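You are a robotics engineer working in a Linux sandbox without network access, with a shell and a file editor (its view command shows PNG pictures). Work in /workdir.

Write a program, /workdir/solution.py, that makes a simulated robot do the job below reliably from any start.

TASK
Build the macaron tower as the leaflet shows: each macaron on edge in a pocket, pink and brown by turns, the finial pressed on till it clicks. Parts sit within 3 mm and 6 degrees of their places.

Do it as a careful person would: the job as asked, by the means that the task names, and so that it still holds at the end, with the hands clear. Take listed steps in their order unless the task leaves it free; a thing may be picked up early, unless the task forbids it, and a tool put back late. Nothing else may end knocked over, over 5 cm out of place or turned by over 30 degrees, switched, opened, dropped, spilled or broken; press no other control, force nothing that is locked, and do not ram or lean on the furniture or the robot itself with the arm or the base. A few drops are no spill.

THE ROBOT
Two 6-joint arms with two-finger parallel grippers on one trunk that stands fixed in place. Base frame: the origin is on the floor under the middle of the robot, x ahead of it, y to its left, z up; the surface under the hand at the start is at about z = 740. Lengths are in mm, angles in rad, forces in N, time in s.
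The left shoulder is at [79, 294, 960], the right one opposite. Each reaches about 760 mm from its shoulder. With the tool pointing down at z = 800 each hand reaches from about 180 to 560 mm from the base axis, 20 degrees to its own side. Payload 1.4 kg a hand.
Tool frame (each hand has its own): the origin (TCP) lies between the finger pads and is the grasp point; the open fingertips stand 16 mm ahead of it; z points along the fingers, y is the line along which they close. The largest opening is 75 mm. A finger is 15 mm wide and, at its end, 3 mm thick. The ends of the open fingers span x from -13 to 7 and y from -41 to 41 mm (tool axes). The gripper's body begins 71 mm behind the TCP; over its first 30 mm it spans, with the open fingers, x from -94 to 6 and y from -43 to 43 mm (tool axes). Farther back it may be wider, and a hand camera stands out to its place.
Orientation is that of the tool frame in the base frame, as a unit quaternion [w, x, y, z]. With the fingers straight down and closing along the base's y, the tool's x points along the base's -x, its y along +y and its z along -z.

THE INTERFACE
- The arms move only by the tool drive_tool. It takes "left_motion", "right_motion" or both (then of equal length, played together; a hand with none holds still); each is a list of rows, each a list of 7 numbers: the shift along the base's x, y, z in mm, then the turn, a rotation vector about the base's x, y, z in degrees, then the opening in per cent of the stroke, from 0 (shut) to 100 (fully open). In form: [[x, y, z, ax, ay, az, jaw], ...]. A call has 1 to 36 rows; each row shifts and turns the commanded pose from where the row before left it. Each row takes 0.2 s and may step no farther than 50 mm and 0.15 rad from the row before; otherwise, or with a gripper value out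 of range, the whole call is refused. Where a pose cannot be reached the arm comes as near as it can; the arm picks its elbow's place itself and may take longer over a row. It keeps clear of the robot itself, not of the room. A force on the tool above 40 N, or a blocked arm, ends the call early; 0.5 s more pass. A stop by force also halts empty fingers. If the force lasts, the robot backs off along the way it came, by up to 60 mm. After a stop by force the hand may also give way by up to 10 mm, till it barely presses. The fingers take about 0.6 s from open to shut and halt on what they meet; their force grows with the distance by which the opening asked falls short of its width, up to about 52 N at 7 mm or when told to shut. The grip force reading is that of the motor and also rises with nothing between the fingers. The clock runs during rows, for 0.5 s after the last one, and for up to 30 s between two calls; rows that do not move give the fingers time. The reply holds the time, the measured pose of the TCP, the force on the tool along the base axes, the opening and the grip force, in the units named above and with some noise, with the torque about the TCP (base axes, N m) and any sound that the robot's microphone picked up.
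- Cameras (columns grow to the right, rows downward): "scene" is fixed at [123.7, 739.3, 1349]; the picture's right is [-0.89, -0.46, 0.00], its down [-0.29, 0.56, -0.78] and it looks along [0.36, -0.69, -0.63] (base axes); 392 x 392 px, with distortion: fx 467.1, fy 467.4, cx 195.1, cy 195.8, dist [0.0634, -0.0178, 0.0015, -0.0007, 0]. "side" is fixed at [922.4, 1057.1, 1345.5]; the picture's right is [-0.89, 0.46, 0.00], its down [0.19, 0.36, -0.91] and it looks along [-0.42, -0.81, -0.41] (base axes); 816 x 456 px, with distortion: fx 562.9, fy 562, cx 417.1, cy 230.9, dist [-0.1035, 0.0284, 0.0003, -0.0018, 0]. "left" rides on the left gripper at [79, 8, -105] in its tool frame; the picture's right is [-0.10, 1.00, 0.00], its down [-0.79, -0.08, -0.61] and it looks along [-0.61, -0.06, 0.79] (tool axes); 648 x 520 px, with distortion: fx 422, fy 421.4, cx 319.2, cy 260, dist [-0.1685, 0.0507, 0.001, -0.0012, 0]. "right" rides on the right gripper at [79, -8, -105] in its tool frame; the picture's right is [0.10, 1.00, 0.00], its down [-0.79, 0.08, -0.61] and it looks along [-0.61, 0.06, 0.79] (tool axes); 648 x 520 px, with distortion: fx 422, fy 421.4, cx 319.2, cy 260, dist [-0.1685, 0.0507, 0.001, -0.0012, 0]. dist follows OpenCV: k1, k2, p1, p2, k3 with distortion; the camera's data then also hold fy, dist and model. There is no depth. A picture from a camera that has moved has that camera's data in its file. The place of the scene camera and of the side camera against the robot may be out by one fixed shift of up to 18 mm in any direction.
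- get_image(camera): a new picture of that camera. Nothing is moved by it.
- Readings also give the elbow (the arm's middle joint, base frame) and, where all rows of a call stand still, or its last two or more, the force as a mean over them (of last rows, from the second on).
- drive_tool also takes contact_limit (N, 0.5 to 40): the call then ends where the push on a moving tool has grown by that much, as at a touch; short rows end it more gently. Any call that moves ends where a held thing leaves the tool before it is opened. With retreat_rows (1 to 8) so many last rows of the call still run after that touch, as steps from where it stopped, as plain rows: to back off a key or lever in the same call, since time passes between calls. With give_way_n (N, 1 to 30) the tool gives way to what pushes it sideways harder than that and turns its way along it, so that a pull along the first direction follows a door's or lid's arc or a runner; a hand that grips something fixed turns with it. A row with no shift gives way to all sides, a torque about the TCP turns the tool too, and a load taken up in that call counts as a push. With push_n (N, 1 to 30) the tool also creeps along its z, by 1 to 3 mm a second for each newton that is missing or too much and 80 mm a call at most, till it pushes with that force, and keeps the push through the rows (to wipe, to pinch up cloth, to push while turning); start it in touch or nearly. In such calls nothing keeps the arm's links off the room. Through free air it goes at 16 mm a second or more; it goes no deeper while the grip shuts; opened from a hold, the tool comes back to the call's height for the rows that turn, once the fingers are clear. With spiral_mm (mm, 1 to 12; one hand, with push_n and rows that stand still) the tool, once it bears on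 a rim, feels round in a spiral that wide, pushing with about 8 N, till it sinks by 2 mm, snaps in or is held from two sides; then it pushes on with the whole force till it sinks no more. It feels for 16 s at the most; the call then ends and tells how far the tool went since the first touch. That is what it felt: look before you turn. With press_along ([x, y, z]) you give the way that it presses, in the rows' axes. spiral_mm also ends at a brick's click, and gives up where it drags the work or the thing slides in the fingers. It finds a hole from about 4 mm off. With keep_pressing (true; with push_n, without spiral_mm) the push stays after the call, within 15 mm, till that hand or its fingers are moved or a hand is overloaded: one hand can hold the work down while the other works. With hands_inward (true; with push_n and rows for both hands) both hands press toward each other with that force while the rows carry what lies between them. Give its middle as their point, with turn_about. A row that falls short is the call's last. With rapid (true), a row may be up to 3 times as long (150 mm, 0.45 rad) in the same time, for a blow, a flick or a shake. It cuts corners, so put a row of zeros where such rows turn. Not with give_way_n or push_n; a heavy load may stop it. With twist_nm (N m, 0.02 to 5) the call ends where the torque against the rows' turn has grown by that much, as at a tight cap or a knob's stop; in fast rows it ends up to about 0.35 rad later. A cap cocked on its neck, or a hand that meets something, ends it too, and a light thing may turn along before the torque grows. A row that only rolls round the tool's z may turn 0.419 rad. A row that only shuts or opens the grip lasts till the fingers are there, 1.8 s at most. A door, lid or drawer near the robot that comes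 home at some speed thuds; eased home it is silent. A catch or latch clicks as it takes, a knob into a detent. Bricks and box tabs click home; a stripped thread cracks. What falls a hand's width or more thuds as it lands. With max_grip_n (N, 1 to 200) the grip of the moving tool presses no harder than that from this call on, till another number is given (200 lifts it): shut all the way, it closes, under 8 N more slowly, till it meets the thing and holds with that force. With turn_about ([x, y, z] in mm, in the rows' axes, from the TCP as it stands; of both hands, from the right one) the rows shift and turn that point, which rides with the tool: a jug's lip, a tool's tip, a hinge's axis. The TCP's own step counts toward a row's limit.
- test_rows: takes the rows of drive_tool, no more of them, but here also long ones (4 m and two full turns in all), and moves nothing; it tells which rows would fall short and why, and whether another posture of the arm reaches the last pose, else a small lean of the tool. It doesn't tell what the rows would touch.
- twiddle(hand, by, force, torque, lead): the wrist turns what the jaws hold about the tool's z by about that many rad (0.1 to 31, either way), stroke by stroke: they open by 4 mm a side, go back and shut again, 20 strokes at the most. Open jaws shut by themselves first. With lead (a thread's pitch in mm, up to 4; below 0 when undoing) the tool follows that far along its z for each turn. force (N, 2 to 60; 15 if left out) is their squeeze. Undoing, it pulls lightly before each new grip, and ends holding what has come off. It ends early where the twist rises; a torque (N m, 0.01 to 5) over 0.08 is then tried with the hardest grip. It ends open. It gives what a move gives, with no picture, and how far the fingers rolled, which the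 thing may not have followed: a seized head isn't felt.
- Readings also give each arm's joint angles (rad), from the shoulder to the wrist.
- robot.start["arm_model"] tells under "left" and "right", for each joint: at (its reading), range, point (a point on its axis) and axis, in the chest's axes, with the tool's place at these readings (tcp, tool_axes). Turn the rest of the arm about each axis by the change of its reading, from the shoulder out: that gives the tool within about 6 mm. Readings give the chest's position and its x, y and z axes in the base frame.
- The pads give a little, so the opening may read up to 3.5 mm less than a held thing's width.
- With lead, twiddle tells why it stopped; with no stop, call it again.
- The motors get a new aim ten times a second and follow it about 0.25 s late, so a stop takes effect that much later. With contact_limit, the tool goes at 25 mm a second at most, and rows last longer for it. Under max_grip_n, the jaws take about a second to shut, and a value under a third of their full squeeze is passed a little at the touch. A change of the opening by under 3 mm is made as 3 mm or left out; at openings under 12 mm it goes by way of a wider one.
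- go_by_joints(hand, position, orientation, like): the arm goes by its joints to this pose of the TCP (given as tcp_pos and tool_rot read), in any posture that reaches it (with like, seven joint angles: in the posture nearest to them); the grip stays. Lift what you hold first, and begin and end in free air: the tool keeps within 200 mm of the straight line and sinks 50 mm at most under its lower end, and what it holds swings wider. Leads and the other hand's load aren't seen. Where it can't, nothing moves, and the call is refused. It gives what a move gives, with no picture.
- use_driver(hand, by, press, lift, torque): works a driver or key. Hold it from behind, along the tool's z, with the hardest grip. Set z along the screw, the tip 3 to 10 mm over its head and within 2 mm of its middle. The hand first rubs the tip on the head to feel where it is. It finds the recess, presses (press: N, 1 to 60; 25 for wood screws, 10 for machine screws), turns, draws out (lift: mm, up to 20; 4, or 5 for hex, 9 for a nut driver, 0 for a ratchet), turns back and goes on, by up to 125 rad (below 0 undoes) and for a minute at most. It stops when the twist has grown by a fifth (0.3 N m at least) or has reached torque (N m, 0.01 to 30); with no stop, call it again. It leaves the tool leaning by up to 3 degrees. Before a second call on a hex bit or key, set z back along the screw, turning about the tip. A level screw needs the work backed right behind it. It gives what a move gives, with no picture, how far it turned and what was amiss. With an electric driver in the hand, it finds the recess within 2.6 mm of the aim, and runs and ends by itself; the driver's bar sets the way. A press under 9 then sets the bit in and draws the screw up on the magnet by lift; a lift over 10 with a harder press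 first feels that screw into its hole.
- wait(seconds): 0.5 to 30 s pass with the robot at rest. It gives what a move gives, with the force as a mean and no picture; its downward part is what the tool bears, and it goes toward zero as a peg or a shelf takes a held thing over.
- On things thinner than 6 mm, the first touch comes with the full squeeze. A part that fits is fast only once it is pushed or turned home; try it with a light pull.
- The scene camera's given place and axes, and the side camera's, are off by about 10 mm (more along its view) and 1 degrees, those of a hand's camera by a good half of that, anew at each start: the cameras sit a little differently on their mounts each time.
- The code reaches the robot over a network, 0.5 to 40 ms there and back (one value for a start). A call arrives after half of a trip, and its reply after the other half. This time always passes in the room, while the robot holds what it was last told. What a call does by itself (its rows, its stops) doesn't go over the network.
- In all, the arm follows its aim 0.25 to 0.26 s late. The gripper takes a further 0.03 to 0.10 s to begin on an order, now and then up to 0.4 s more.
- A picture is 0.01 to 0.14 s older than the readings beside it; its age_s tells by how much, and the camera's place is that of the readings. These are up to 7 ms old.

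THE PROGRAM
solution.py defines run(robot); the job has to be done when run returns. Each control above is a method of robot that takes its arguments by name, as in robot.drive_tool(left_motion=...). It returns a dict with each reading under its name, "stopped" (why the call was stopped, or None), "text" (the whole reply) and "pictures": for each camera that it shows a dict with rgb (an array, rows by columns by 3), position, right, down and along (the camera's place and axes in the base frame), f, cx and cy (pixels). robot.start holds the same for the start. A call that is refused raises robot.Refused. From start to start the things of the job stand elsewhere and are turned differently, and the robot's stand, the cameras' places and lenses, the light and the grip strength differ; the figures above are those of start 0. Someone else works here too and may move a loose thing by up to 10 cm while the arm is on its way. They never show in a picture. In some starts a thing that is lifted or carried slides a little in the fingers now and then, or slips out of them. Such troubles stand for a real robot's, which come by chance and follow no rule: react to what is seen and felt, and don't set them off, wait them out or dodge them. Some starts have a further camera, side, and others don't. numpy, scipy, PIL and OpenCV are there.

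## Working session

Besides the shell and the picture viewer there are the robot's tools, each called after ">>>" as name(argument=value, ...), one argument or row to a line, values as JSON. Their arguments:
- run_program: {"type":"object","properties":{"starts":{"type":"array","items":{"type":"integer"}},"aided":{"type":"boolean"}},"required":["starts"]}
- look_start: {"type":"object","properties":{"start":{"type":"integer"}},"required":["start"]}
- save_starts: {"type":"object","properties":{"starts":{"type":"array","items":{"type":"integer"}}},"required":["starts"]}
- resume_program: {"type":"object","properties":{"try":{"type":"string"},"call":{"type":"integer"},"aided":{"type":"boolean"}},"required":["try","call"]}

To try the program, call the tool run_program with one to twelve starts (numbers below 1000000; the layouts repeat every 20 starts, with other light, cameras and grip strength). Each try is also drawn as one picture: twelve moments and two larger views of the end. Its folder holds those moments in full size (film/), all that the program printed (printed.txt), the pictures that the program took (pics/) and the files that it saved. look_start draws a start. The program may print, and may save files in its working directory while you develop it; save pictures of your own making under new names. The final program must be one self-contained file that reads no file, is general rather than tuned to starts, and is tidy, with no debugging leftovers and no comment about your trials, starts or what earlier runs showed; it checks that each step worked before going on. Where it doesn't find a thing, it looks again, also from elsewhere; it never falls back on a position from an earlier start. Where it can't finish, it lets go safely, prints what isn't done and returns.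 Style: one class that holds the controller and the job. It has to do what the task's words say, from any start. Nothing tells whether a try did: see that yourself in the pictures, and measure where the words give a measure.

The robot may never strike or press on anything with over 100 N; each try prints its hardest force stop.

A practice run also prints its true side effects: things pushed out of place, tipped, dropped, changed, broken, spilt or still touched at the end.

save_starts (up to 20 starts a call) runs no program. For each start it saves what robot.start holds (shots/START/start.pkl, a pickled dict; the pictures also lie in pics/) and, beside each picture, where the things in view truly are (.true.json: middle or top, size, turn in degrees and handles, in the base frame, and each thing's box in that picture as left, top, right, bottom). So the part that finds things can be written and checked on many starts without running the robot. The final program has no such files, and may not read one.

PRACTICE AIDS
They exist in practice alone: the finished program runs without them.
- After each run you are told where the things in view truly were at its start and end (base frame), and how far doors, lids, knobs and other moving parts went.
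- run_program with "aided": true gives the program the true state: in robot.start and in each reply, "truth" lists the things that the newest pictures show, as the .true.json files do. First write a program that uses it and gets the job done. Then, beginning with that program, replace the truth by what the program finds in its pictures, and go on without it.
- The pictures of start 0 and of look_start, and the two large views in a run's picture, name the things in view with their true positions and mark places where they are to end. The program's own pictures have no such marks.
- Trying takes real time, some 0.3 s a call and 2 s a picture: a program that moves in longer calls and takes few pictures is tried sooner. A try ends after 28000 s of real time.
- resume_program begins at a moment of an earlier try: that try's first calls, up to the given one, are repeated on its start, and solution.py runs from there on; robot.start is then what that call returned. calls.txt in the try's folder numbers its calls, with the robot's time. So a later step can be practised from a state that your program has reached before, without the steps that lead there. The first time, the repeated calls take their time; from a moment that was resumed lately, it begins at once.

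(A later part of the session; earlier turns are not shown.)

```bash
cd /workdir && cat src/30_move.py src/40_see.py
```

```text
    # ---------------------------------------------------------------- motion

    def drive(self, arm, steps, jaw=None, **options):
        """Sends the steps as rows, cut to length; a stop that no option asked for is an error."""
        arm.jaw = arm.jaw if jaw is None else float(np.clip(jaw, 0, self.STROKE))
        arm.parked, rows = False, []
        for step in np.array(steps, float):
            parts = int(max(norm(step[:3]) / 48, norm(step[3:]) / 0.145)) + 1
            rows += [[*(step[:3] / parts).tolist(), *(step[3:] / parts / DEG).tolist(), arm.jaw / self.STROKE * 100]] * parts
        for first in range(0, len(rows), 36):
            self.reply = self.robot.drive_tool(**{arm.name + "_motion": rows[first:first + 36]}, **options)
            arm.q, arm.width = self.solve(arm, self.read_pose(arm, self.reply)), self.reply[arm.name + "_width"]
            if self.reply["stopped"] and not {"contact_limit", "push_n"} & set(options):
                raise RuntimeError(f"the {arm.name} arm was stopped: {self.reply['stopped']}")

    def follow(self, arm, path, pace=36.0, rest=2, **options):
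        """Runs through these readings from where the arm is, easing in and out; pace is in mm a row."""
        path = np.array([arm.q, *path])
        lengths = np.r_[0, np.cumsum(norm(np.diff(path, axis=0) * self.LEVER, axis=1) + 1e-6)]
        count = int(lengths[-1] / pace) + 3
        speeds = np.minimum(np.minimum(np.arange(1, count + 1), np.arange(count, 0, -1)), 3)
        marks = np.r_[0, np.cumsum(speeds)] / speeds.sum() * lengths[-1]
        poses = [self.chain(arm, q)[0] for q in np.array([np.interp(marks, lengths, angles) for angles in path.T]).T]
        self.drive(arm, [gap(a, b) for a, b in zip(poses, poses[1:])] + [np.zeros(6)] * rest, **options)

    def straight(self, arm, start, goal):
        """Readings along the straight line between two poses of the hand."""
        step = gap(start, goal)
        count = int(norm(step[:3]) / 12 + norm(step[3:]) / 0.1) + 1
        return [self.readings_for(arm, moved(start, step * at / count)) for at in range(1, count + 1)]

    def upward(self, arm, height):
        """Readings straight up from where the hand is, as far as the arm can follow."""
        hand = self.hand_at(arm)
        return list(itertools.takewhile(lambda q: self.slack(arm, q) > 0, self.straight(arm, hand, shift(height * Z) @ hand)))

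    def approach(self, arm, goal, heights, **options):
        """Brings the hand to these heights above the goal; each call also mends part of the error left so far."""
        last = self.hand_at(arm)[2, 3] - goal[2, 3]
        for height in heights:
            was, aim = (self.chain(arm, self.readings_for(arm, shift(up * Z) @ goal))[0] for up in (last, height))
            error = gap(self.chain(arm, arm.q)[0], was)
            if norm(error[:3]) > 25:
                raise RuntimeError(f"the {arm.name} hand is too far off its work")
            gains = np.interp(norm(error[:3]), (1, 3), (0.6, 0.95)), np.interp(norm(error[3:]), (0.01, 0.03), (0.3, 0.9))
            step = gap(was, aim) + error * np.repeat(gains, 3)
            count = 2 + int(norm(step[:3]) / 9 + norm(step[3:]) / 0.06)
            self.drive(arm, [step / count] * count + [np.zeros(6)] * (count > 2), **options)
            last = height

    def hand_points(self, arm, width):
        """Points on the fingers, the gripper's body and the camera with its stalk."""
        body = np.mgrid[-94:7:12.5, -48:49:12, -92:-66:25].reshape(3, -1).T
        motor = [(-44 + 32 * np.cos(a), 32 * np.sin(a), z) for a in np.arange(0, 6.2, 0.52) for z in (-130, -170, -210)]
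        camera = apply(arm.mount, np.mgrid[-13:14:13, -13:14:13, -38:-11:13].reshape(3, -1).T)
        stalk = np.linspace((-10, 0, -119), (80, 0, -119), 8)
        return np.vstack([self.finger_points(width, np.linspace(16, -66, 16)), body, motor, camera, stalk])

    def clearance(self, arm, postures, points, ignore=()):
        """How near these points of the hand, and the wrist, come to the table and the things in each posture."""
        clouds, around = [], 38 * np.vstack([np.eye(3), -np.eye(3)])
        for q in postures:
            _, axes, places = self.chain(arm, q + self.misreading(arm, q, arm.errors))
            clouds.append(np.vstack([apply(self.hand_at(arm, q), points), places[4] - 70 * axes[4] + around, places[3] + around]))
        clouds, other = np.array(clouds), self.other(arm)
        nearest = clouds[..., 2] - self.table
        resting = fixture("other hand", self.hand_at(other)[:3] @ (-20, 0, 0, 1), post(20, -16, 0), post(85, 20, 300))
        for thing in self.things + [resting] * other.parked:
            if thing not in ignore:
                near = norm(clouds - thing.pose[:3, 3], axis=-1) < max(body.size for body in thing.solids) + 30
                if near.any():
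                    nearest[near] = np.minimum(nearest[near], self.distance(clouds[near], [thing]))
        return nearest.min(1)

    def travel(self, arm, goal, rise=0.0, **options):
        """Goes straight up by rise and then to a pose, lifting the arm at its shoulder to clear all things."""
        lead, end = self.upward(arm, rise) if rise else [], self.readings_for(arm, goal)
        begin, points = lead[-1] if lead else arm.q, self.hand_points(arm, max(arm.width, options.get("jaw", 0)))
        if arm.held:
            points = np.vstack([points] + [apply(arm.grasp, body.skin[::3]) for body in arm.held.solids])
        at = np.linspace(0, 1, 25)[:, None]
        across, arch = np.clip(1.4 * at - 0.2, 0, 1), np.minimum(1, 4 * np.minimum(at, 1 - at))
        detours, best = itertools.product(np.arange(0, 0.75, 0.07), (0, 0.2, 0.4), (0, 0.25)), None
        for lift, draw, swing in sorted(detours, key=sum):
            path = begin + (end - begin) * (across if lift else at) + arch * [arm.side * swing, -lift - draw, draw, 0.6 * lift, 0, 0]
            path[1:-1] = np.clip(path[1:-1], arm.limits[:, 0] + 0.03, arm.limits[:, 1] - 0.03)
            room = self.clearance(arm, path, points)
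            spare = (room - np.minimum(20, np.minimum(room[0] + 60 * at, room[-1] + 60 * (1 - at)).ravel() - 2)).min()
            if not best or spare > best[0] + 1:
                best = spare, path
            if best[0] > -1:
                break
        if best[0] < -14:
            raise RuntimeError(f"the {arm.name} arm has no free way")
        self.follow(arm, [*lead, *best[1][1:]], **options)

    def azimuth(self, arm, point):
        return heading(point - arm.base)

    def above(self, arm, yaw, reach, height, lean=0.0, roll=0.0):
        """A pose of the hand over the table, told from its own shoulder; yaw and roll count outward."""
        place = np.r_[arm.base[:2] + reach * np.array([np.cos(yaw), np.sin(yaw * arm.side)]), self.table + height]
        return pointing(place, yaw * arm.side, lean, roll * arm.side)

    def park(self, arm):
        """Folds the arm away, as far out to its own side as the room allows."""
        points = self.hand_points(arm, arm.width)
        for yaw in (0.9, 0.7, 0.5, 0.3, 0.0, -0.15) if self.room else (0.0,):
            hand = self.above(arm, yaw, 165, 240)
            if self.clearance(arm, [self.readings_for(arm, hand)], points)[0] > 10:
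                break
        if norm(gap(self.hand_at(arm), hand)[:3]) > 30:
            self.travel(arm, hand, rest=0)
        arm.parked = True

    def other(self, arm):
        return self.left if arm is self.right else self.right

    # ---------------------------------------------------------------- pictures

    def look(self, arm):
        """A new picture from the hand's camera; its pose also gives the most exact joint angles."""
        picture = self.robot.get_image(camera=arm.name)["pictures"][arm.name]
        arm.q = self.solve(arm, self.camera_pose(picture) @ inv(arm.mount))
        return self.make_view(arm, picture)

    @staticmethod
    def optics(picture):
        return dict(focal=np.array([picture["f"], picture.get("fy", picture["f"])]), shape=picture["rgb"].shape[:2],
                    centre=np.array([picture["cx"], picture["cy"]]), lens=np.array(picture.get("dist", np.zeros(5)), float))

    def make_view(self, arm, picture):
        rgb = blur(picture["rgb"].astype(np.float32), 0.7)
        coarse = np.log(rgb[::4, ::4].reshape(-1, 3) + 4)
        cast = coarse - coarse.mean(1, keepdims=True)
        plain = (np.abs(cast).max(1) < 0.16) & (coarse.mean(1) > np.percentile(coarse.mean(1), 40)) & (coarse.max(1) < 5.5)
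        red, green, blue = np.moveaxis(rgb * np.exp(-np.median(cast[plain], axis=0)).astype(np.float32), 2, 0)
        grey = (red + green + blue) / 3
        return SimpleNamespace(**vars(self.foresee(arm, self.hand_at(arm), arm.width)), q=arm.q.copy(), masks={}, shades={},
                               grey=grey, light=np.log(grey + 8),
                               tint=np.dstack([(red - green) * 0.7071, (red + green - 2 * blue) * 0.4082]))

    def foresee(self, arm, hand, width):
        """Where the camera is at this pose of the hand, and which of its pixels the gripper leaves free."""
        view = record(arm=arm, width=width, pose=arm.eye, **arm.optics)
        hidden = np.zeros(view.shape, np.uint8)
        hidden[int(0.8 * len(hidden)):] = 1
        for finger in np.split(self.project(view, self.finger_points(width, np.linspace(16, -46, 14))), 2):
            pixels = finger.reshape(14, -1, 2).round().astype(np.int32)
            for slab in zip(pixels, pixels[1:]):
                cv2.fillConvexPoly(hidden, cv2.convexHull(np.vstack(slab)), 1)
        view.free = (1 - cv2.dilate(hidden, np.ones((9, 9), np.uint8))).astype(np.float32)
        view.free[:4] = view.free[:, :4] = view.free[:, -4:] = 0
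        view.pose = hand @ arm.eye
        return view

    def renew(self, view):
        """The same picture, placed by the latest calibration."""
        vars(view).update(vars(self.foresee(view.arm, self.hand_at(view.arm, view.q), view.width)), masks={})
        return view

    @staticmethod
    def from_hand(view):
        """The same picture, with the hand's frame in place of the room's."""
        return SimpleNamespace(**{**vars(view), "pose": view.arm.eye})

    @staticmethod
    def project(view, points):
        seen = (points - view.pose[:3, 3]) @ view.pose[:3, :3]
        flat = np.clip(seen[..., :2] / np.maximum(seen[..., 2:], 1), -3, 3)
        k1, k2, p1, p2, k3 = view.lens
        x, y, r = flat[..., 0], flat[..., 1], (flat ** 2).sum(-1)
        radial = 1 + r * (k1 + r * (k2 + r * k3))
        bent = [x * radial + 2 * p1 * x * y + p2 * (r + 2 * x * x), y * radial + p1 * (r + 2 * y * y) + 2 * p2 * x * y]
        return np.stack(bent, -1) * view.focal + view.centre

    @staticmethod
    def point_at(view, pixel, height):
        """Where the ray through a pixel is at this height."""
        matrix = np.c_[np.diag(view.focal), view.centre].tolist() + [[0, 0, 1]]
        flat = cv2.undistortPoints(np.array([[pixel]], float), np.array(matrix), view.lens).ravel()
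        ray = view.pose[:3, :3] @ np.r_[flat, 1]
        return view.pose[:3, 3] + ray * (height - view.pose[2, 3]) / min(ray[2], -0.05)

    def shade(self, view, colour):
        """How much of this colour each pixel has, from 0 for greys and other hues to about 1."""
        if colour not in view.shades:
            hue = self.HUES[colour]
            along, across = (view.tint @ np.float32([np.cos(a), np.sin(a)]) for a in (hue, hue + np.pi / 2))
            strength = np.maximum(along - 1.5 * np.maximum(np.abs(blur(across, 1)) - 0.15 * along, 0), 0)
            view.shades[colour] = strength / (np.maximum(cv2.dilate(strength, np.ones((7, 7))), 0.25 * blur(view.grey, 3)) + 1)
        return view.shades[colour]

    def mask(self, view, colour):
        """The pixels of this colour."""
        if colour not in view.masks:
            a, b = np.moveaxis(blur(view.tint, 0.8), 2, 0)
            strong = np.hypot(a, b) > 0.17 * (view.grey + 8) + 1.5
            view.masks[colour] = strong & (np.abs(wrap(np.arctan2(b, a) - self.HUES[colour])) < 14 * DEG) & (view.free > 0)
        return view.masks[colour]

    def blobs(self, view, colour, height):
        """Pixel, place at this height and seen area in square mm of each patch of this colour."""
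        scale = view.focal[0] / max(view.pose[2, 3] - height, 100)
        brush = cv2.getStructuringElement(cv2.MORPH_ELLIPSE, (2 * int(2.5 * scale) + 1,) * 2)
        whole = cv2.morphologyEx(self.mask(view, colour).astype(np.uint8), cv2.MORPH_CLOSE, brush)
        _, _, stats, pixels = cv2.connectedComponentsWithStats(whole)
        for count, pixel in zip(stats[1:, cv2.CC_STAT_AREA], pixels[1:]):
            if count >= 25:
                place = self.point_at(view, pixel, height)
                yield pixel, place, count * (norm(place - view.pose[:3, 3]) / view.focal[0]) ** 2

    # ---------------------------------------------------------------- fitting shapes to pictures

    def snap(self, view, image, edges, reach, strong, ridge=0.0):
        """Finds each edge in the image within reach pixels: a rise toward its bright side, or a bright ridge."""
        points, along, bright = edges
        pixels = self.project(view, points)
        normals = unit(self.project(view, points + 0.2 * along) - pixels) @ [[0, 1], [-1, 0]]
        spread = ((self.project(view, points + 0.2 * bright) - pixels) * normals).sum(1) / 0.2
        normals *= np.sign(spread)[:, None]
        half = np.maximum(np.abs(spread) * ridge, 2)[:, None] if ridge else 0.9
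        steps = np.arange(-np.ceil(2 * reach) - 1, np.ceil(2 * reach) + 2) / 2
        sideways = normals @ [[0, 1.5], [-1.5, 0]]
        low, middle, high = (sum(sample(image, (pixels + side * sideways)[:, None] + (steps + out * half)[..., None]
                                        * normals[:, None]) for side in (-1, 0, 1)) / 3 for out in (-1, 0, 1))
        if image.ndim == 3:
            contrast = unit(high[:, -3:].sum(1) - low[:, :3].sum(1))[:, None]
            low, high = (low * contrast).sum(2), (high * contrast).sum(2)
        rise = middle - np.maximum(low, high) + (2 * middle - low - high) / 4 if ridge else high - low
        before, here, after = rise[:, :-2], rise[:, 1:-1], rise[:, 2:]
        merit = np.where((here > before) & (here >= after), np.minimum(here, 3 * strong), 0)
        merit *= 1 - 0.6 * (steps[1:-1] / steps[-1]) ** 2
        best = np.arange(len(points)), merit.argmax(1)
        bend = np.minimum(before[best] - 2 * here[best] + after[best], -1e-9)
        offsets = steps[1:-1][best[1]] + np.clip((before[best] - after[best]) / bend / 4, -0.5, 0.5)
        weights = np.where(merit[best] > strong / 5, np.minimum(here[best] / strong, 1), 0)
        return record(view=view, points=points, pixels=pixels + offsets[:, None] * normals, normals=normals,
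                               weights=weights)

    def adjust(self, pose, matches, expected, doubt, tolerance):
        """Moves the pose so that its edges meet the matches; gives it with its support and its information."""
        own = [apply(inv(pose), match.points) for match in matches]
        weights = np.concatenate([match.weights for match in matches])

        def misses(at):
            return np.concatenate([((self.project(match.view, apply(at, points)) - match.pixels) * match.normals).sum(1)
                                   for match, points in zip(matches, own)])

        miss = misses(pose)
        slopes = np.stack([(misses(moved(pose, step)) - miss) * 1e4 for step in np.eye(6) * 1e-4], 1)
        for _ in range(3):
            trust = weights / (tolerance * (1 + (miss / tolerance) ** 2)) ** 2
            information = slopes.T @ (slopes * trust[:, None])
            pull = gap(pose, expected) / doubt ** 2 - slopes.T @ (trust * miss)
            pose = moved(pose, np.linalg.solve(information + np.diag(doubt ** -2.0), pull))
            miss = misses(pose)
        return pose, (weights * (np.abs(miss) < max(tolerance, 1.2))).sum(), information

    def pocket_edges(self, tier, lines):
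        """Points, directions and bright sides of lines on top of the pockets' walls: (inset, side) each."""
        half = np.array(self.POCKET)
        edges = []
        for (inset, side), sign, (across, along, count) in itertools.product(lines, (-1, 1), ((X, Y, 7), (Y, X, 4))):
            for at in np.linspace(-1, 1, count) * (half @ along[:2] - 3.5):
                place = tier.ring * X + self.WALL_TOP * Z + sign * (half @ across[:2] + inset) * across + at * along
                edges.append((place, along, sign * side * across))
        return np.concatenate([apply(turn, edges) for turn in spins(tier.pitch)]).transpose(1, 0, 2)

    def make_part(self, colour, pose=None):
        """A macaron of this colour or, if it is gold, the finial with its ball at the upper end."""
        if colour == "gold":
            end = self.FINIAL / 2
            return record(name="finial", colour=colour, pose=pose, grip=60, twins=spins(self.NOTCH), solids=[post(self.KNOB, -end, end)],
                          parts=[post(self.KNOB, -end, self.KNOB - end), ball(self.KNOB, end - self.KNOB)])
        shell = [(19.2, 2.0), (20.2, 2.7), (self.RADIUS, 3.6)]
        shell += [(self.RADIUS * np.cos(a) ** 0.75, 5.2 + 6.07 * np.sin(a) ** 0.75) for a in np.linspace(0, 1.45, 8)]
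        return record(name=colour + " macaron", colour=colour, pose=pose, grip=3,
                      twins=np.vstack([spins(self.NOTCH), frame(np.pi * X) @ spins(self.NOTCH)]),
                      solids=[post(self.RADIUS, -self.THICK / 2, self.THICK / 2)],
                      parts=[solid(*shell), solid(*[(r, -z) for r, z in reversed(shell)]), post(19.2, -2, 2)])

    def make_tier(self, name):
        tier = record(name=name, pose=None, colour=None, grip=60, **self.TIERS[name])
        tier.parts = [post(tier.rim, -tier.base, 0), post(self.COLUMN, 0, self.COLUMN_TOP), post(6, 0, self.PEG_TOP)]
        tier.solids = tier.parts + [post(tier.rim, 0, self.WALL_TOP)]
        tier.twins, tier.pitch = spins(tier.notch), 2 * np.pi / tier.pockets
        tier.ridges = self.pocket_edges(tier, [(self.WALL / 2, 1)])
        out = np.array([(np.cos(a), np.sin(a), 0) for a in np.arange(0, 2 * np.pi, 7 / tier.rim)])
        tier.edges = np.hstack([self.pocket_edges(tier, [(0, 1), (self.WALL, -1)]), [out * tier.rim, np.cross(Z, out), -out]])
        return tier

    @staticmethod
    def distance(points, things, bodies="solids"):
        """How far each point is, at the least, from these things; below zero inside them."""
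        nearest = np.full(points.shape[:-1], 999.0)
        for thing in things:
            own = apply(inv(thing.pose), points)
            flat = np.stack([np.hypot(own[..., 0], own[..., 1]), own[..., 2]], -1)
            for body in getattr(thing, bodies):
                nearest = np.minimum(nearest, (flat @ body.normals.T - body.offsets).max(-1))
        return nearest

    def in_sight(self, view, points, others, margin=1.5):
        """Which of the points neither the gripper nor one of these things hides."""
        rays = points[:, None] + unit(view.pose[:3, 3] - points)[:, None] * np.arange(4, 124, 3.5)[:, None]
        free = sample(view.free, self.project(view, points)) > 0.99
        near = [thing for thing in others if self.distance(points[::4], [thing], "parts").min() < 120]
        free[free] = self.distance(rays[free], near, "parts").min(1) > margin
        return free

    def fit_tier(self, tier, view, start, doubt, reach, others=(), riders=()):
        """The tier's pose near start: by its empty pockets' walls and the macarons on it, then by its sharp edges."""
        pose, doubt = start, np.array(doubt, float)
        others = [*others, record(pose=start, parts=tier.parts[1:])]
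        scale = view.focal[0] / norm(start[:3, 3] - view.pose[:3, 3])
        empty = self.distance(apply(tier.pose if riders else start, tier.ridges[0]), riders) > 4

        def visible(edges, hiders):
            return edges[:, self.in_sight(view, apply(pose, edges[0]), hiders)] if edges.size else edges

        walls = [(view.light, visible(tier.ridges[:, empty], others), 0.08, 0.9 * self.WALL)]
        for rider in riders:
            edges = self.carried(inv(start), self.outline(view, rider, start @ inv(tier.pose) @ rider.pose))
            walls.append((self.shade(view, rider.colour), visible(edges[:, ::3], [o for o in others if o is not rider]), 0.1, 0))
        share, support, information = 0.0, 0.0, np.zeros((6, 6))
        for far in [far for far in (9, 6, 4, 2.5) if far <= reach] + [1.1, 0.9]:
            others[-1].pose = pose
            groups = walls if far > 2 else [(view.light, visible(tier.edges, others), 0.05, 0)]
            matches = [self.snap(view, image, self.carried(pose, edges), far * scale, strong, ridge)
                       for image, edges, strong, ridge in groups if edges.shape[1] > 3]
            if not matches:
                break
            pose, agreeing, information = self.adjust(pose, matches, start, doubt, max(0.3 * far * scale, 0.7))
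            if far > (5 if riders else 2):
                support, share = agreeing, agreeing / sum(len(match.points) for match in matches)
        return record(pose=pose, support=support, share=share, view=view, good=share > 0.62 and support > 22,
                      information=information)

    @staticmethod
    def carried(pose, edges):
        """Edges, given in a body's frame, when the body is at this pose."""
        return np.array([apply(pose, edges[0]), edges[1] @ pose[:3, :3].T, edges[2] @ pose[:3, :3].T])

    def finger_points(self, width, levels):
        """Points on both fingers' cross sections at these levels along the tool."""
        far, thick = (np.interp(-levels, -self.FINGER[:, 0], column) for column in self.FINGER.T[1:])
        return np.array([(x, side * (width / 2 + y), z) for side in (-1, 1) for z, back, deep in zip(levels, far, thick)
                         for x in np.linspace(back, self.FINGER_SIDE, 5) for y in (0, deep)])

    def finger_edges(self, width):
        """The open fingers' outlines as the hand's camera sees them."""
        (tip, far, thin), (knee, back, thick), (root, _, thickest), _ = self.FINGER
        edges = []
        for side in (-1, 1):
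            near, inner = self.FINGER_SIDE, side * width / 2
            corners = np.array([(near, inner + side * thickest, root), (near, inner + side * thick, knee),
                                (near, inner + side * thin, tip), (near, inner, tip), (far, inner, tip), (back, inner, knee)])
            for a, b, count, bright in zip(corners, corners[1:], (8, 10, 2, 4, 10), (side * Y, side * Y, Z, Z, -X)):
                edges += [(a + (b - a) * at, unit(b - a), bright) for at in np.linspace(0, 1, count + 2)[1:-1]]
        return np.array(edges).transpose(1, 0, 2)

    def find_fingers(self, arm, views):
        """Finds where the camera sits against the fingers, from pictures of the open hand."""
        view = self.from_hand(views[0])
        light = np.mean([view.light for view in views], axis=0)
        points, along, bright = edges = self.finger_edges(arm.width)
        normals, soft = self.snap(view, light, edges, 1, 0.1).normals, blur(light, 2)
        shifts = np.mgrid[-18:19:1.5, -18:19:1.5, -24:25:2].reshape(3, -1).T @ arm.eye[:3, :3].T
        pixels = self.project(view, points + shifts[:, None])
        rise = sample(soft, pixels + 2.5 * normals) - sample(soft, pixels - 2.5 * normals)
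        pose = shift(shifts[np.clip(rise, -0.3, 0.3).sum(1).argmax()])
        grey = np.mean([view.grey / view.grey.mean() for view in views], axis=0)
        for reach in (6, 4, 3, 2):
            match = self.snap(view, grey, (apply(pose, points), along, bright), reach, 0.08)
            pose, support, _ = self.adjust(pose, [match], np.eye(4), np.repeat([8, 0.01], 3), reach / 3)
        if support < len(points) / 3:
            raise RuntimeError(f"the {arm.name} camera doesn't show its fingers")
        arm.eye = inv(pose) @ arm.eye
        return support
```

```bash
cd /workdir && cat src/45_outline.py src/50_find.py src/60_calib.py
```

```text
    def outline(self, view, thing, pose):
        """Points, directions and inner sides along the thing's outline, as it would be seen at this pose."""
        hulls, edges = [], []
        spacing = self.SPACING * view.focal[0] / norm(pose[:3, 3] - view.pose[:3, 3])
        for body in thing.parts:
            skin = apply(pose, body.skin)
            pixels = self.project(view, skin).astype(np.float32)
            order = cv2.convexHull(pixels, returnPoints=False).ravel()
            ring = np.r_[order, order[0]]
            lengths = np.r_[0, np.cumsum(norm(np.diff(pixels[ring], axis=0), axis=1))] + 1e-6 * np.arange(len(ring))
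            marks = np.linspace(0, lengths[-1], int(min(lengths[-1] / spacing, 150)) + 3, endpoint=False)
            before, points, after = (np.array([np.interp((marks + step) % lengths[-1], lengths, axis) for axis in skin[ring].T]).T
                                     for step in (-1, 0, 1))
            hulls.append(pixels[order])
            edges.append(np.array([points, unit(after - before), unit(points.mean(0) - points)]))
        for k, edge in enumerate(edges):
            pixels = self.project(view, edge[0]).tolist()
            edges[k] = edge[:, [all(cv2.pointPolygonTest(hull, at, True) < -1.5 for hull in hulls[:k] + hulls[k + 1:]) for at in pixels]]
        return np.hstack(edges)

    def fit_outline(self, thing, view, start, doubt, reach, others=()):
        """The pose near start at which the thing's outline meets the edge of its colour, and then the sharp edge there."""
        pose, doubt, shade = start, np.array(doubt, float), self.shade(view, thing.colour)
        scale, sharp = view.focal[0] / norm(start[:3, 3] - view.pose[:3, 3]), np.dstack([view.tint, 0.6 * view.grey]) / 35
        support = share = inside = 0.0
        for far in [far for far in (9, 6, 4, 2.5) if far <= reach] + [1.2, 0.8]:
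            edges = self.outline(view, thing, pose)
            edges = edges[:, self.in_sight(view, edges[0], others)] if edges.size else edges
            if edges.shape[1] < 6:
                break
            match = self.snap(view, shade if far > 2 else sharp, edges, far * scale, 0.1)
            inside = (sample(shade, self.project(view, edges[0] + 5 * edges[2])) > 0.3).mean()
            pose, support, _ = self.adjust(pose, [match], start, doubt, max(0.3 * far * scale, 0.7))
            share = support / len(match.points)
        return record(pose=pose, support=support, share=share, good=share > 0.65 and support > 22 and inside > 0.5)

    # ---------------------------------------------------------------- finding things

    def watch(self, arm, thing, far=230.0, roll=0.0, lean=-0.1, height=60.0):
        """Takes a picture from about that far off the thing, near this roll and lean; None where the arm can't."""
        self.park(self.other(arm))
        point, others = thing.pose[:3, 3], [other for other in self.things if other is not thing]
        sight, points = arm.eye[:3, :3] @ unit(np.array([0, -0.2, 1])), self.hand_points(arm, arm.width)
        options = itertools.product(np.arange(-0.6, 0.9, 0.1), np.arange(0, 200, 35), np.arange(-1.8, 1.9, 0.3))
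        for tip, more, turn in sorted(options, key=lambda o: (o[0] / 0.2) ** 2 + (o[1] / 70) ** 2 + 4 * abs(o[2] - roll)):
            hand = pointing(point, self.azimuth(arm, point) + turn, lean + tip) @ shift(-arm.eye[:3, 3] - (far + more) * sight)
            q = self.readings_for(arm, hand)
            ray = point + unit(apply(hand, arm.eye[:3, 3]) - point) * np.arange(40, far, 8)[:, None]
            if (self.slack(arm, q) > 0.08 and hand[2, 3] > self.table + height and self.clearance(arm, [q], points)[0] > 25
                    and self.distance(ray, others, "parts").min() > 8):
                self.travel(arm, hand)
                return self.look(arm)
        return None

    def hiders(self, thing, view):
        """All else that may hide a thing in this picture."""
        held = view.arm.held and record(pose=view.pose @ inv(view.arm.eye) @ view.arm.grasp, parts=view.arm.held.parts)
        return [other for other in self.things + [held] if other and other is not thing]

    def riders(self, tier):
        """The macarons that stand on a tier."""
        return [part for part in self.tower if part.colour in tier.colours]

    def refit(self, thing, view, doubt=(8, 8, 6, 0.02, 0.02, 0.1)):
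        """Brings a thing's pose up to date from a picture, if it is about where it was."""
        others = self.hiders(thing, view)
        if thing.colour:
            fit = self.fit_outline(thing, view, thing.pose, doubt, 9, others)
        else:
            fit = self.fit_tier(thing, view, thing.pose, doubt, 9, others, self.riders(thing))
        self.log("refit", thing.name, int(fit.support), fit.share, gap(thing.pose, fit.pose) * np.repeat([1, 1 / DEG], 3))
        if fit.good:
            self.set_pose(thing, fit.pose)
        return fit.good

    def set_pose(self, thing, pose):
        """Notes a thing's new pose; the tower moves as one."""
        change = pose @ inv(thing.pose)
        for member in self.tower if thing in self.tower else [thing]:
            member.pose = change @ member.pose

    def confirm(self, thing, view):
        """Brings a thing's pose up to date from a picture; that it has left its place is an error."""
        if view and self.refit(thing, view):
            return
        before = thing.pose
        if not view or thing.colour or not self.respot(thing, view):
            self.lose(thing)
        if thing in self.missing or norm(gap(before, thing.pose) * np.repeat([1, 80], 3)) > 18:
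            raise RuntimeError(f"the {thing.name} isn't where it was")

    def lose(self, thing):
        """Notes that a thing has to be looked for."""
        self.missing.append(thing)
        if thing.colour:
            self.parts = [part for part in self.parts if part is not thing]
            self.tower = [member for member in self.tower if member is not thing]

    def refit_held(self, arm, view):
        """Finds how the thing sits in the hand, where it may have slid."""
        fitter = self.fit_outline if arm.held.colour else self.fit_tier
        for slid in (0 * Z, 10 * Z, 10 * X, -10 * X):
            fit = fitter(arm.held, self.from_hand(view), shift(slid) @ arm.grasp, (6, 0.7, 6, 0.03, 0.1, 0.06), 9)
            self.log("held", arm.held.name, int(fit.support), fit.share, gap(arm.grasp, fit.pose) * np.repeat([1, 1 / DEG], 3), arm.width)
            if fit.good:
                arm.grasp = fit.pose
                return
        raise RuntimeError(f"the {arm.held.name} isn't in the {arm.name} hand as it should be")

    def spot_tiers(self, view, tiers, rough=False):
        """Fits these tiers around the gold pegs in a picture; rough allows for an arm that isn't calibrated."""
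        ridges = blur(np.clip(view.light - blur(view.light, 4), -0.1, 0.1), 1.2) * view.free
        doubt = (25, 25, 25, 0.08, 0.08, 0.2) if rough else (8, 8, 5, 0.02, 0.02, 0.2)
        middle = (self.COLUMN_TOP + self.PEG_TOP) / 2
        heights = [(tier.pose[2, 3] if tier in self.tower else self.table + tier.base) + middle for tier in tiers]
        for pixel, _, area in self.blobs(view, "gold", np.mean(heights)):
            if not 50 < area < 400:
                continue
            fits = []
            for tier, height in zip(tiers, heights):
                tries = self.random.normal(size=(1500 if rough else 500, 4)) * [0.4 * doubt[2], *[0.6 * doubt[3]] * 2, 9]
                peg = self.point_at(view, pixel, height)
                ray = unit(peg - view.pose[:3, 3])
                poses = np.array([frame((a, b, 0), peg + ray * far) @ frame(yaw * Z, -middle * Z) for far, a, b, yaw in tries])
                walls = tier.ridges[0, ::2] @ poses[:, :3, :3].transpose(0, 2, 1) + poses[:, None, :3, 3]
                scores = sample(ridges, self.project(view, walls)).sum(1)
                fits += [(tier, self.fit_tier(tier, view, poses[best], doubt, 6)) for best in np.argsort(-scores)[:3]]
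            tier, best = max(fits, key=lambda pair: pair[1].support * pair[1].share ** 2)
            self.log("spot", tier.name, int(best.support), best.share, best.pose[:3, 3]) if not rough else 0
            if best.share > (0.4 if self.riders(tier) else 0.75) and best.support > 30:
                yield tier, best

    def respot(self, tier, view):
        """Looks for a tier all over a picture; the macarons on the tower tell which of its pockets is which."""
        def likeness(pose):
            self.set_pose(tier, pose)
            shares = [self.filled(part, view) for part in self.tower if part.colour and tier in self.tower]
            return sum(share - 0.5 for share in shares if share is not None) - norm(gap(before, pose)[3:])

        before = tier.pose
        for _, fit in self.spot_tiers(view, [tier]):
            self.set_pose(tier, max(fit.pose @ spins(tier.pitch), key=likeness))
            if self.refit(tier, view):
                return True
            self.set_pose(tier, before)
        return False

    def fit_patch(self, colour, view, pixel):
        """The best fit of a part to a patch of its colour, standing or lying, on the table or on a tier."""
        finial, starts = colour == "gold", []
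        radius, length = (self.KNOB, self.FINIAL) if finial else (self.RADIUS, self.THICK)
        plates = [tier.pose[2, 3] + 6 for tier in self.tiers
                  if norm((self.point_at(view, pixel, tier.pose[2, 3] + 20) - tier.pose[:3, 3])[:2]) < tier.rim]
        for level in [self.table + (0 if finial else 2)] + plates:
            starts += [lying(self.point_at(view, pixel, level + radius), k * np.pi / 6) for k in range(12 if finial else 6)]
            starts.append(shift(self.point_at(view, pixel, level + length / 2)))
        part = self.make_part(colour)
        fits = [self.fit_outline(part, view, start, (8, 8, 3, 0.1, 0.1, 0.3), 6, self.tower) for start in starts]
        best = max(fits, key=lambda fit: fit.support * fit.share)
        part.pose, part.merit = best.pose, best.good * best.support * best.share ** 2
        return part

    def filled(self, part, view):
        """How much of the part has its colour in a picture; None if the picture doesn't show its place."""
        points = apply(part.pose, np.mgrid[-7:8:7, -7:8:7, -9:10:6].reshape(3, -1).T)
        seen = self.in_sight(view, points, [o for o in self.hiders(part, view) if o not in self.parts or o in self.tower], 3)
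        if seen.mean() < 0.5 or norm(points[0] - view.pose[:3, 3]) > 560:
            return None
        return sample(self.mask(view, part.colour) * np.float32(1), self.project(view, points[seen])).mean()

    def spot_parts(self, views):
        """The loose macarons and the finial that these pictures agree on, the surest first."""
        patches = [(norm(place - view.pose[:3, 3]), view, pixel, place, colour) for view in views for colour in self.COUNTS
                   for pixel, place, area in self.blobs(view, colour, self.table + 18) if 400 < area < 2100 + 100 * len(self.tower)]
        tried, found = [], []
        for far, view, pixel, place, colour in sorted(patches, key=lambda patch: patch[0]):
            merits = [part.merit for part in tried if part.colour == colour and norm((part.pose[:3, 3] - place)[:2]) < 25]
            if far < 560 and len(merits) < 4 and max(merits, default=0) < 80:
                tried.append(self.fit_patch(colour, view, pixel))
                self.log("patch", colour, int(far), tried[-1].pose[:3, 3], tried[-1].pose[:3, 2], tried[-1].merit, self.filled(tried[-1], view)) if len(views) == 1 and tried[-1].merit else 0
                tried[-1].merit *= (self.filled(tried[-1], view) or 0) > 0.45
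        for part in sorted(tried, key=lambda part: -part.merit):
            shares = [share for share in (self.filled(part, view) for view in views) if share is not None]
            taken = any(norm(gap(other.pose, part.pose)[:3]) < 28 for other in found + self.tower if other.colour)
            if part.merit > 50 and not taken and np.median(shares) > 0.35:
                found.append(part)
        return found

    def restock(self, view):
        """Replaces what is known of the loose parts by what a picture shows of them."""
        found = [part for part in self.spot_parts([view]) if cv2.pointPolygonTest(self.area, part.pose[:2, 3], True) > -150]
        for part in [part for part in self.parts if part not in self.tower]:
            share = self.filled(part, view)
            if share is not None and share < 0.05 or any(norm(gap(part.pose, new.pose)[:3]) < 24 for new in found):
                self.parts.remove(part)
        self.parts += found

    def lookouts(self, thing):
        """Pictures of the place where a thing was, from several sides, and then of the whole table."""
        near = self.nearest_arm(thing.pose[:3, 3])
        for arm, roll in ((near, 0), (near, 1.3), (self.other(near), 0), (near, -1.3)):
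            yield self.watch(arm, thing, 290, roll, height=100)
        for aside, arm in itertools.product((0, 1), (near, self.other(near))):
            yield from self.sweep(arm, aside)

    def search(self, thing):
        """Looks for a tier, or for as many parts of a colour as the job needs; tells whether it found them."""
        for view in filter(None, self.lookouts(thing)):
            if not thing.colour and self.respot(thing, view):
                return True
            self.restock(view)
            if thing.colour and len(self.of_colour(thing.colour)) >= self.COUNTS[thing.colour]:
                return True
        return False

    def of_colour(self, colour):
        return [part for part in self.parts if part.colour == colour]

    # ---------------------------------------------------------------- calibration

    def note_sighting(self, tier, fit):
        """Keeps a tier's pose as the camera saw it, to calibrate the arm by."""
        spread = inv(fit.information + np.eye(6) * 1e-3) + np.diag(np.repeat([1.0, 0.005], 3) ** 2)
        self.sightings.append(record(tier=tier, arm=fit.view.arm, q=fit.view.q, pose=inv(fit.view.pose) @ fit.pose,
                                              weights=np.linalg.cholesky(inv(spread)).T))

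    def calibrate(self):
        """Finds the arms' errors and the tiers' places that explain all sightings of the tiers on the table."""
        tiers = list({id(sighting.tier): sighting.tier for sighting in self.sightings}.values())
        usual = np.r_[np.zeros(6), 0.002, 0.002, 0.01, 0.01, np.zeros(6)]
        doubt = np.r_[0.025, 0.04, 0.05, 0.07, 0.04, 0.05, 0.003, 0.003, 0.012, 0.015, [2] * 3, [0.008] * 3]

        def unpack(values):
            table, places = 740 + values[32], values[33:].reshape(-1, 3)
            poses = {id(tier): frame(yaw * Z, (x, y, table + tier.base)) for tier, (x, y, yaw) in zip(tiers, places)}
            return dict(left=values[:16], right=values[16:32]), table, poses

        def misses(values, softness):
            errors, _, poses = unpack(values)
            rows = [(values[:32] - np.tile(usual, 2)) / np.tile(doubt, 2), values[32:33] / 1.5]
            for arm in self.arms:
                for hand in (self.above(arm, -0.3, 230, 230), self.above(arm, -0.3, 400, 30)):
                    rows.append(gap(hand, self.hand_at(arm, self.solve(arm, hand), errors[arm.name]))[:3] / 4)
            for seen in self.sightings:
                pose = self.hand_at(seen.arm, seen.q, errors[seen.arm.name]) @ seen.arm.eye @ seen.pose
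                miss = seen.weights @ gap(spun_like(pose, poses[id(seen.tier)], seen.tier.pitch), poses[id(seen.tier)])
                rows.append(miss / (1 + miss @ miss / 60) ** softness)
            return np.concatenate(rows)

        values = np.r_[self.left.errors, self.right.errors, self.table - 740,
                       np.ravel([(*tier.pose[:2, 3], heading(tier.pose[:, 0])) for tier in tiers])]
        for softness in (0.25, 0.5):
            values = least_squares(misses, values, x_scale="jac", max_nfev=15, ftol=1e-3, args=(softness,)).x
        errors, self.table, poses = unpack(values)
        for arm in self.arms:
            arm.errors = errors[arm.name]
        for tier in tiers:
            tier.pose = poses[id(tier)]
        return norm(misses(values, 0)[45:].reshape(-1, 6), axis=1)

    def sweep(self, arm, aside=0.0):
        """Pictures from above that cover the table on this arm's side; the hand keeps within the robot's width."""
        self.park(self.other(arm))
        points = self.hand_points(arm, arm.width)
        for yaw, reach, lean, roll in ((-0.1, 175, -0.05, 0), (-0.15, 270, 0, 1.3), (-0.1, 380, 0.1, 0.55),
                                       (-0.6, 370, 0.15, 0), (-0.75, 220, -0.12, 0), (-0.2, 230, 0, -1.7)):
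            hand = self.above(arm, yaw - 0.2 * aside, reach + 30 * aside, 240 - 40 * aside, lean, roll + 0.3 * aside)
            if self.clearance(arm, [self.readings_for(arm, hand)], points)[0] > 25:
                self.travel(arm, hand, jaw=0)
                yield self.look(arm)

    def survey(self):
        """Finds all things, and calibrates both arms on the tiers."""
        views = []
        for aside in (0, 1):
            for view in itertools.chain(self.sweep(self.left, aside), self.sweep(self.right, aside)):
                views.append(view)
                for tier, fit in self.spot_tiers(view, self.tiers, rough=True):
                    tier.pose = fit.pose
                    self.note_sighting(tier, fit)
            if all(tier.pose is not None for tier in self.tiers):
                break
        else:
            raise RuntimeError("not all tiers were found")
        self.log("cal", self.calibrate())
        self.fence()
        for arm in reversed(self.arms):
            self.park(self.other(arm))
            self.drive(arm, [np.zeros(6)], jaw=self.STROKE)
            large, own = self.tiers[0], min(self.tiers[1:], key=lambda tier: norm(tier.pose[:3, 3] - arm.base))
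            close = []
            for tier, roll, lean in ((own, 0, -0.3), (own, 1.2, 0.2), (large, 1.2, 0), (large, -1.2, 0.2), (own, -1.2, 0)):
                view = self.watch(arm, tier, 220, roll, lean, height=90)
                if not view:
                    continue
                close.append(view)
                if len(close) == 1:
                    self.find_fingers(arm, close + [self.make_view(arm, self.robot.start["pictures"][arm.name])])
                for _, fit in self.spot_tiers(self.renew(close[-1]), [tier], rough=True):
                    self.log(arm.name, tier.name, int(fit.support), fit.share, gap(tier.pose, fit.pose))
                    if norm(gap(tier.pose, fit.pose)[:2]) > 20:
                        former, tier.pose = copy(tier), fit.pose
                        for seen in self.sightings:
                            seen.tier = former if seen.tier is tier else seen.tier
                    self.note_sighting(tier, fit)
            self.find_fingers(arm, close)
            views += close
        self.log("cal", self.calibrate())
        found = self.spot_parts([self.renew(view) for view in views])
        for colour, count in self.COUNTS.items():
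            self.parts += [part for part in found if part.colour == colour][:count]
        for part in self.parts:
            if part.colour != "gold":
                self.trays.append(fixture("tray", np.r_[part.pose[:2, 3], self.table], post(26, 0, 13), post(48, 0, 4)))
                self.trays[-1].parts = ()
        self.fence()
        places = np.array([thing.pose[:2, 3] for thing in self.tiers + self.parts], np.float32)
        self.area = cv2.convexHull(places)
        for colour, count in self.COUNTS.items():
            if len(self.of_colour(colour)) < count:
                near = (self.of_colour(colour) or self.tiers)[-1]
                self.lose(self.make_part(colour, near.pose))

    def fence(self):
        """Takes the room to end just beyond the things on the right, and to lean away behind the farthest one."""
        rounds = [(*thing.pose[:2, 3], thing.solids[0].size) for thing in self.tiers + self.parts]
        right, back = min(min(y - 100 for _, y, _ in rounds), -410), max(x + size + 15 for x, _, size in rounds)
        self.room = [barrier("wall", right * Y + self.table * Z, Y, [(0, 0), (0, 900)], [(60, 290), (60, 380)]),
                     barrier("leaflet", back * X + self.table * Z, -X, [(0, 0), (-220, 400)])]
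```

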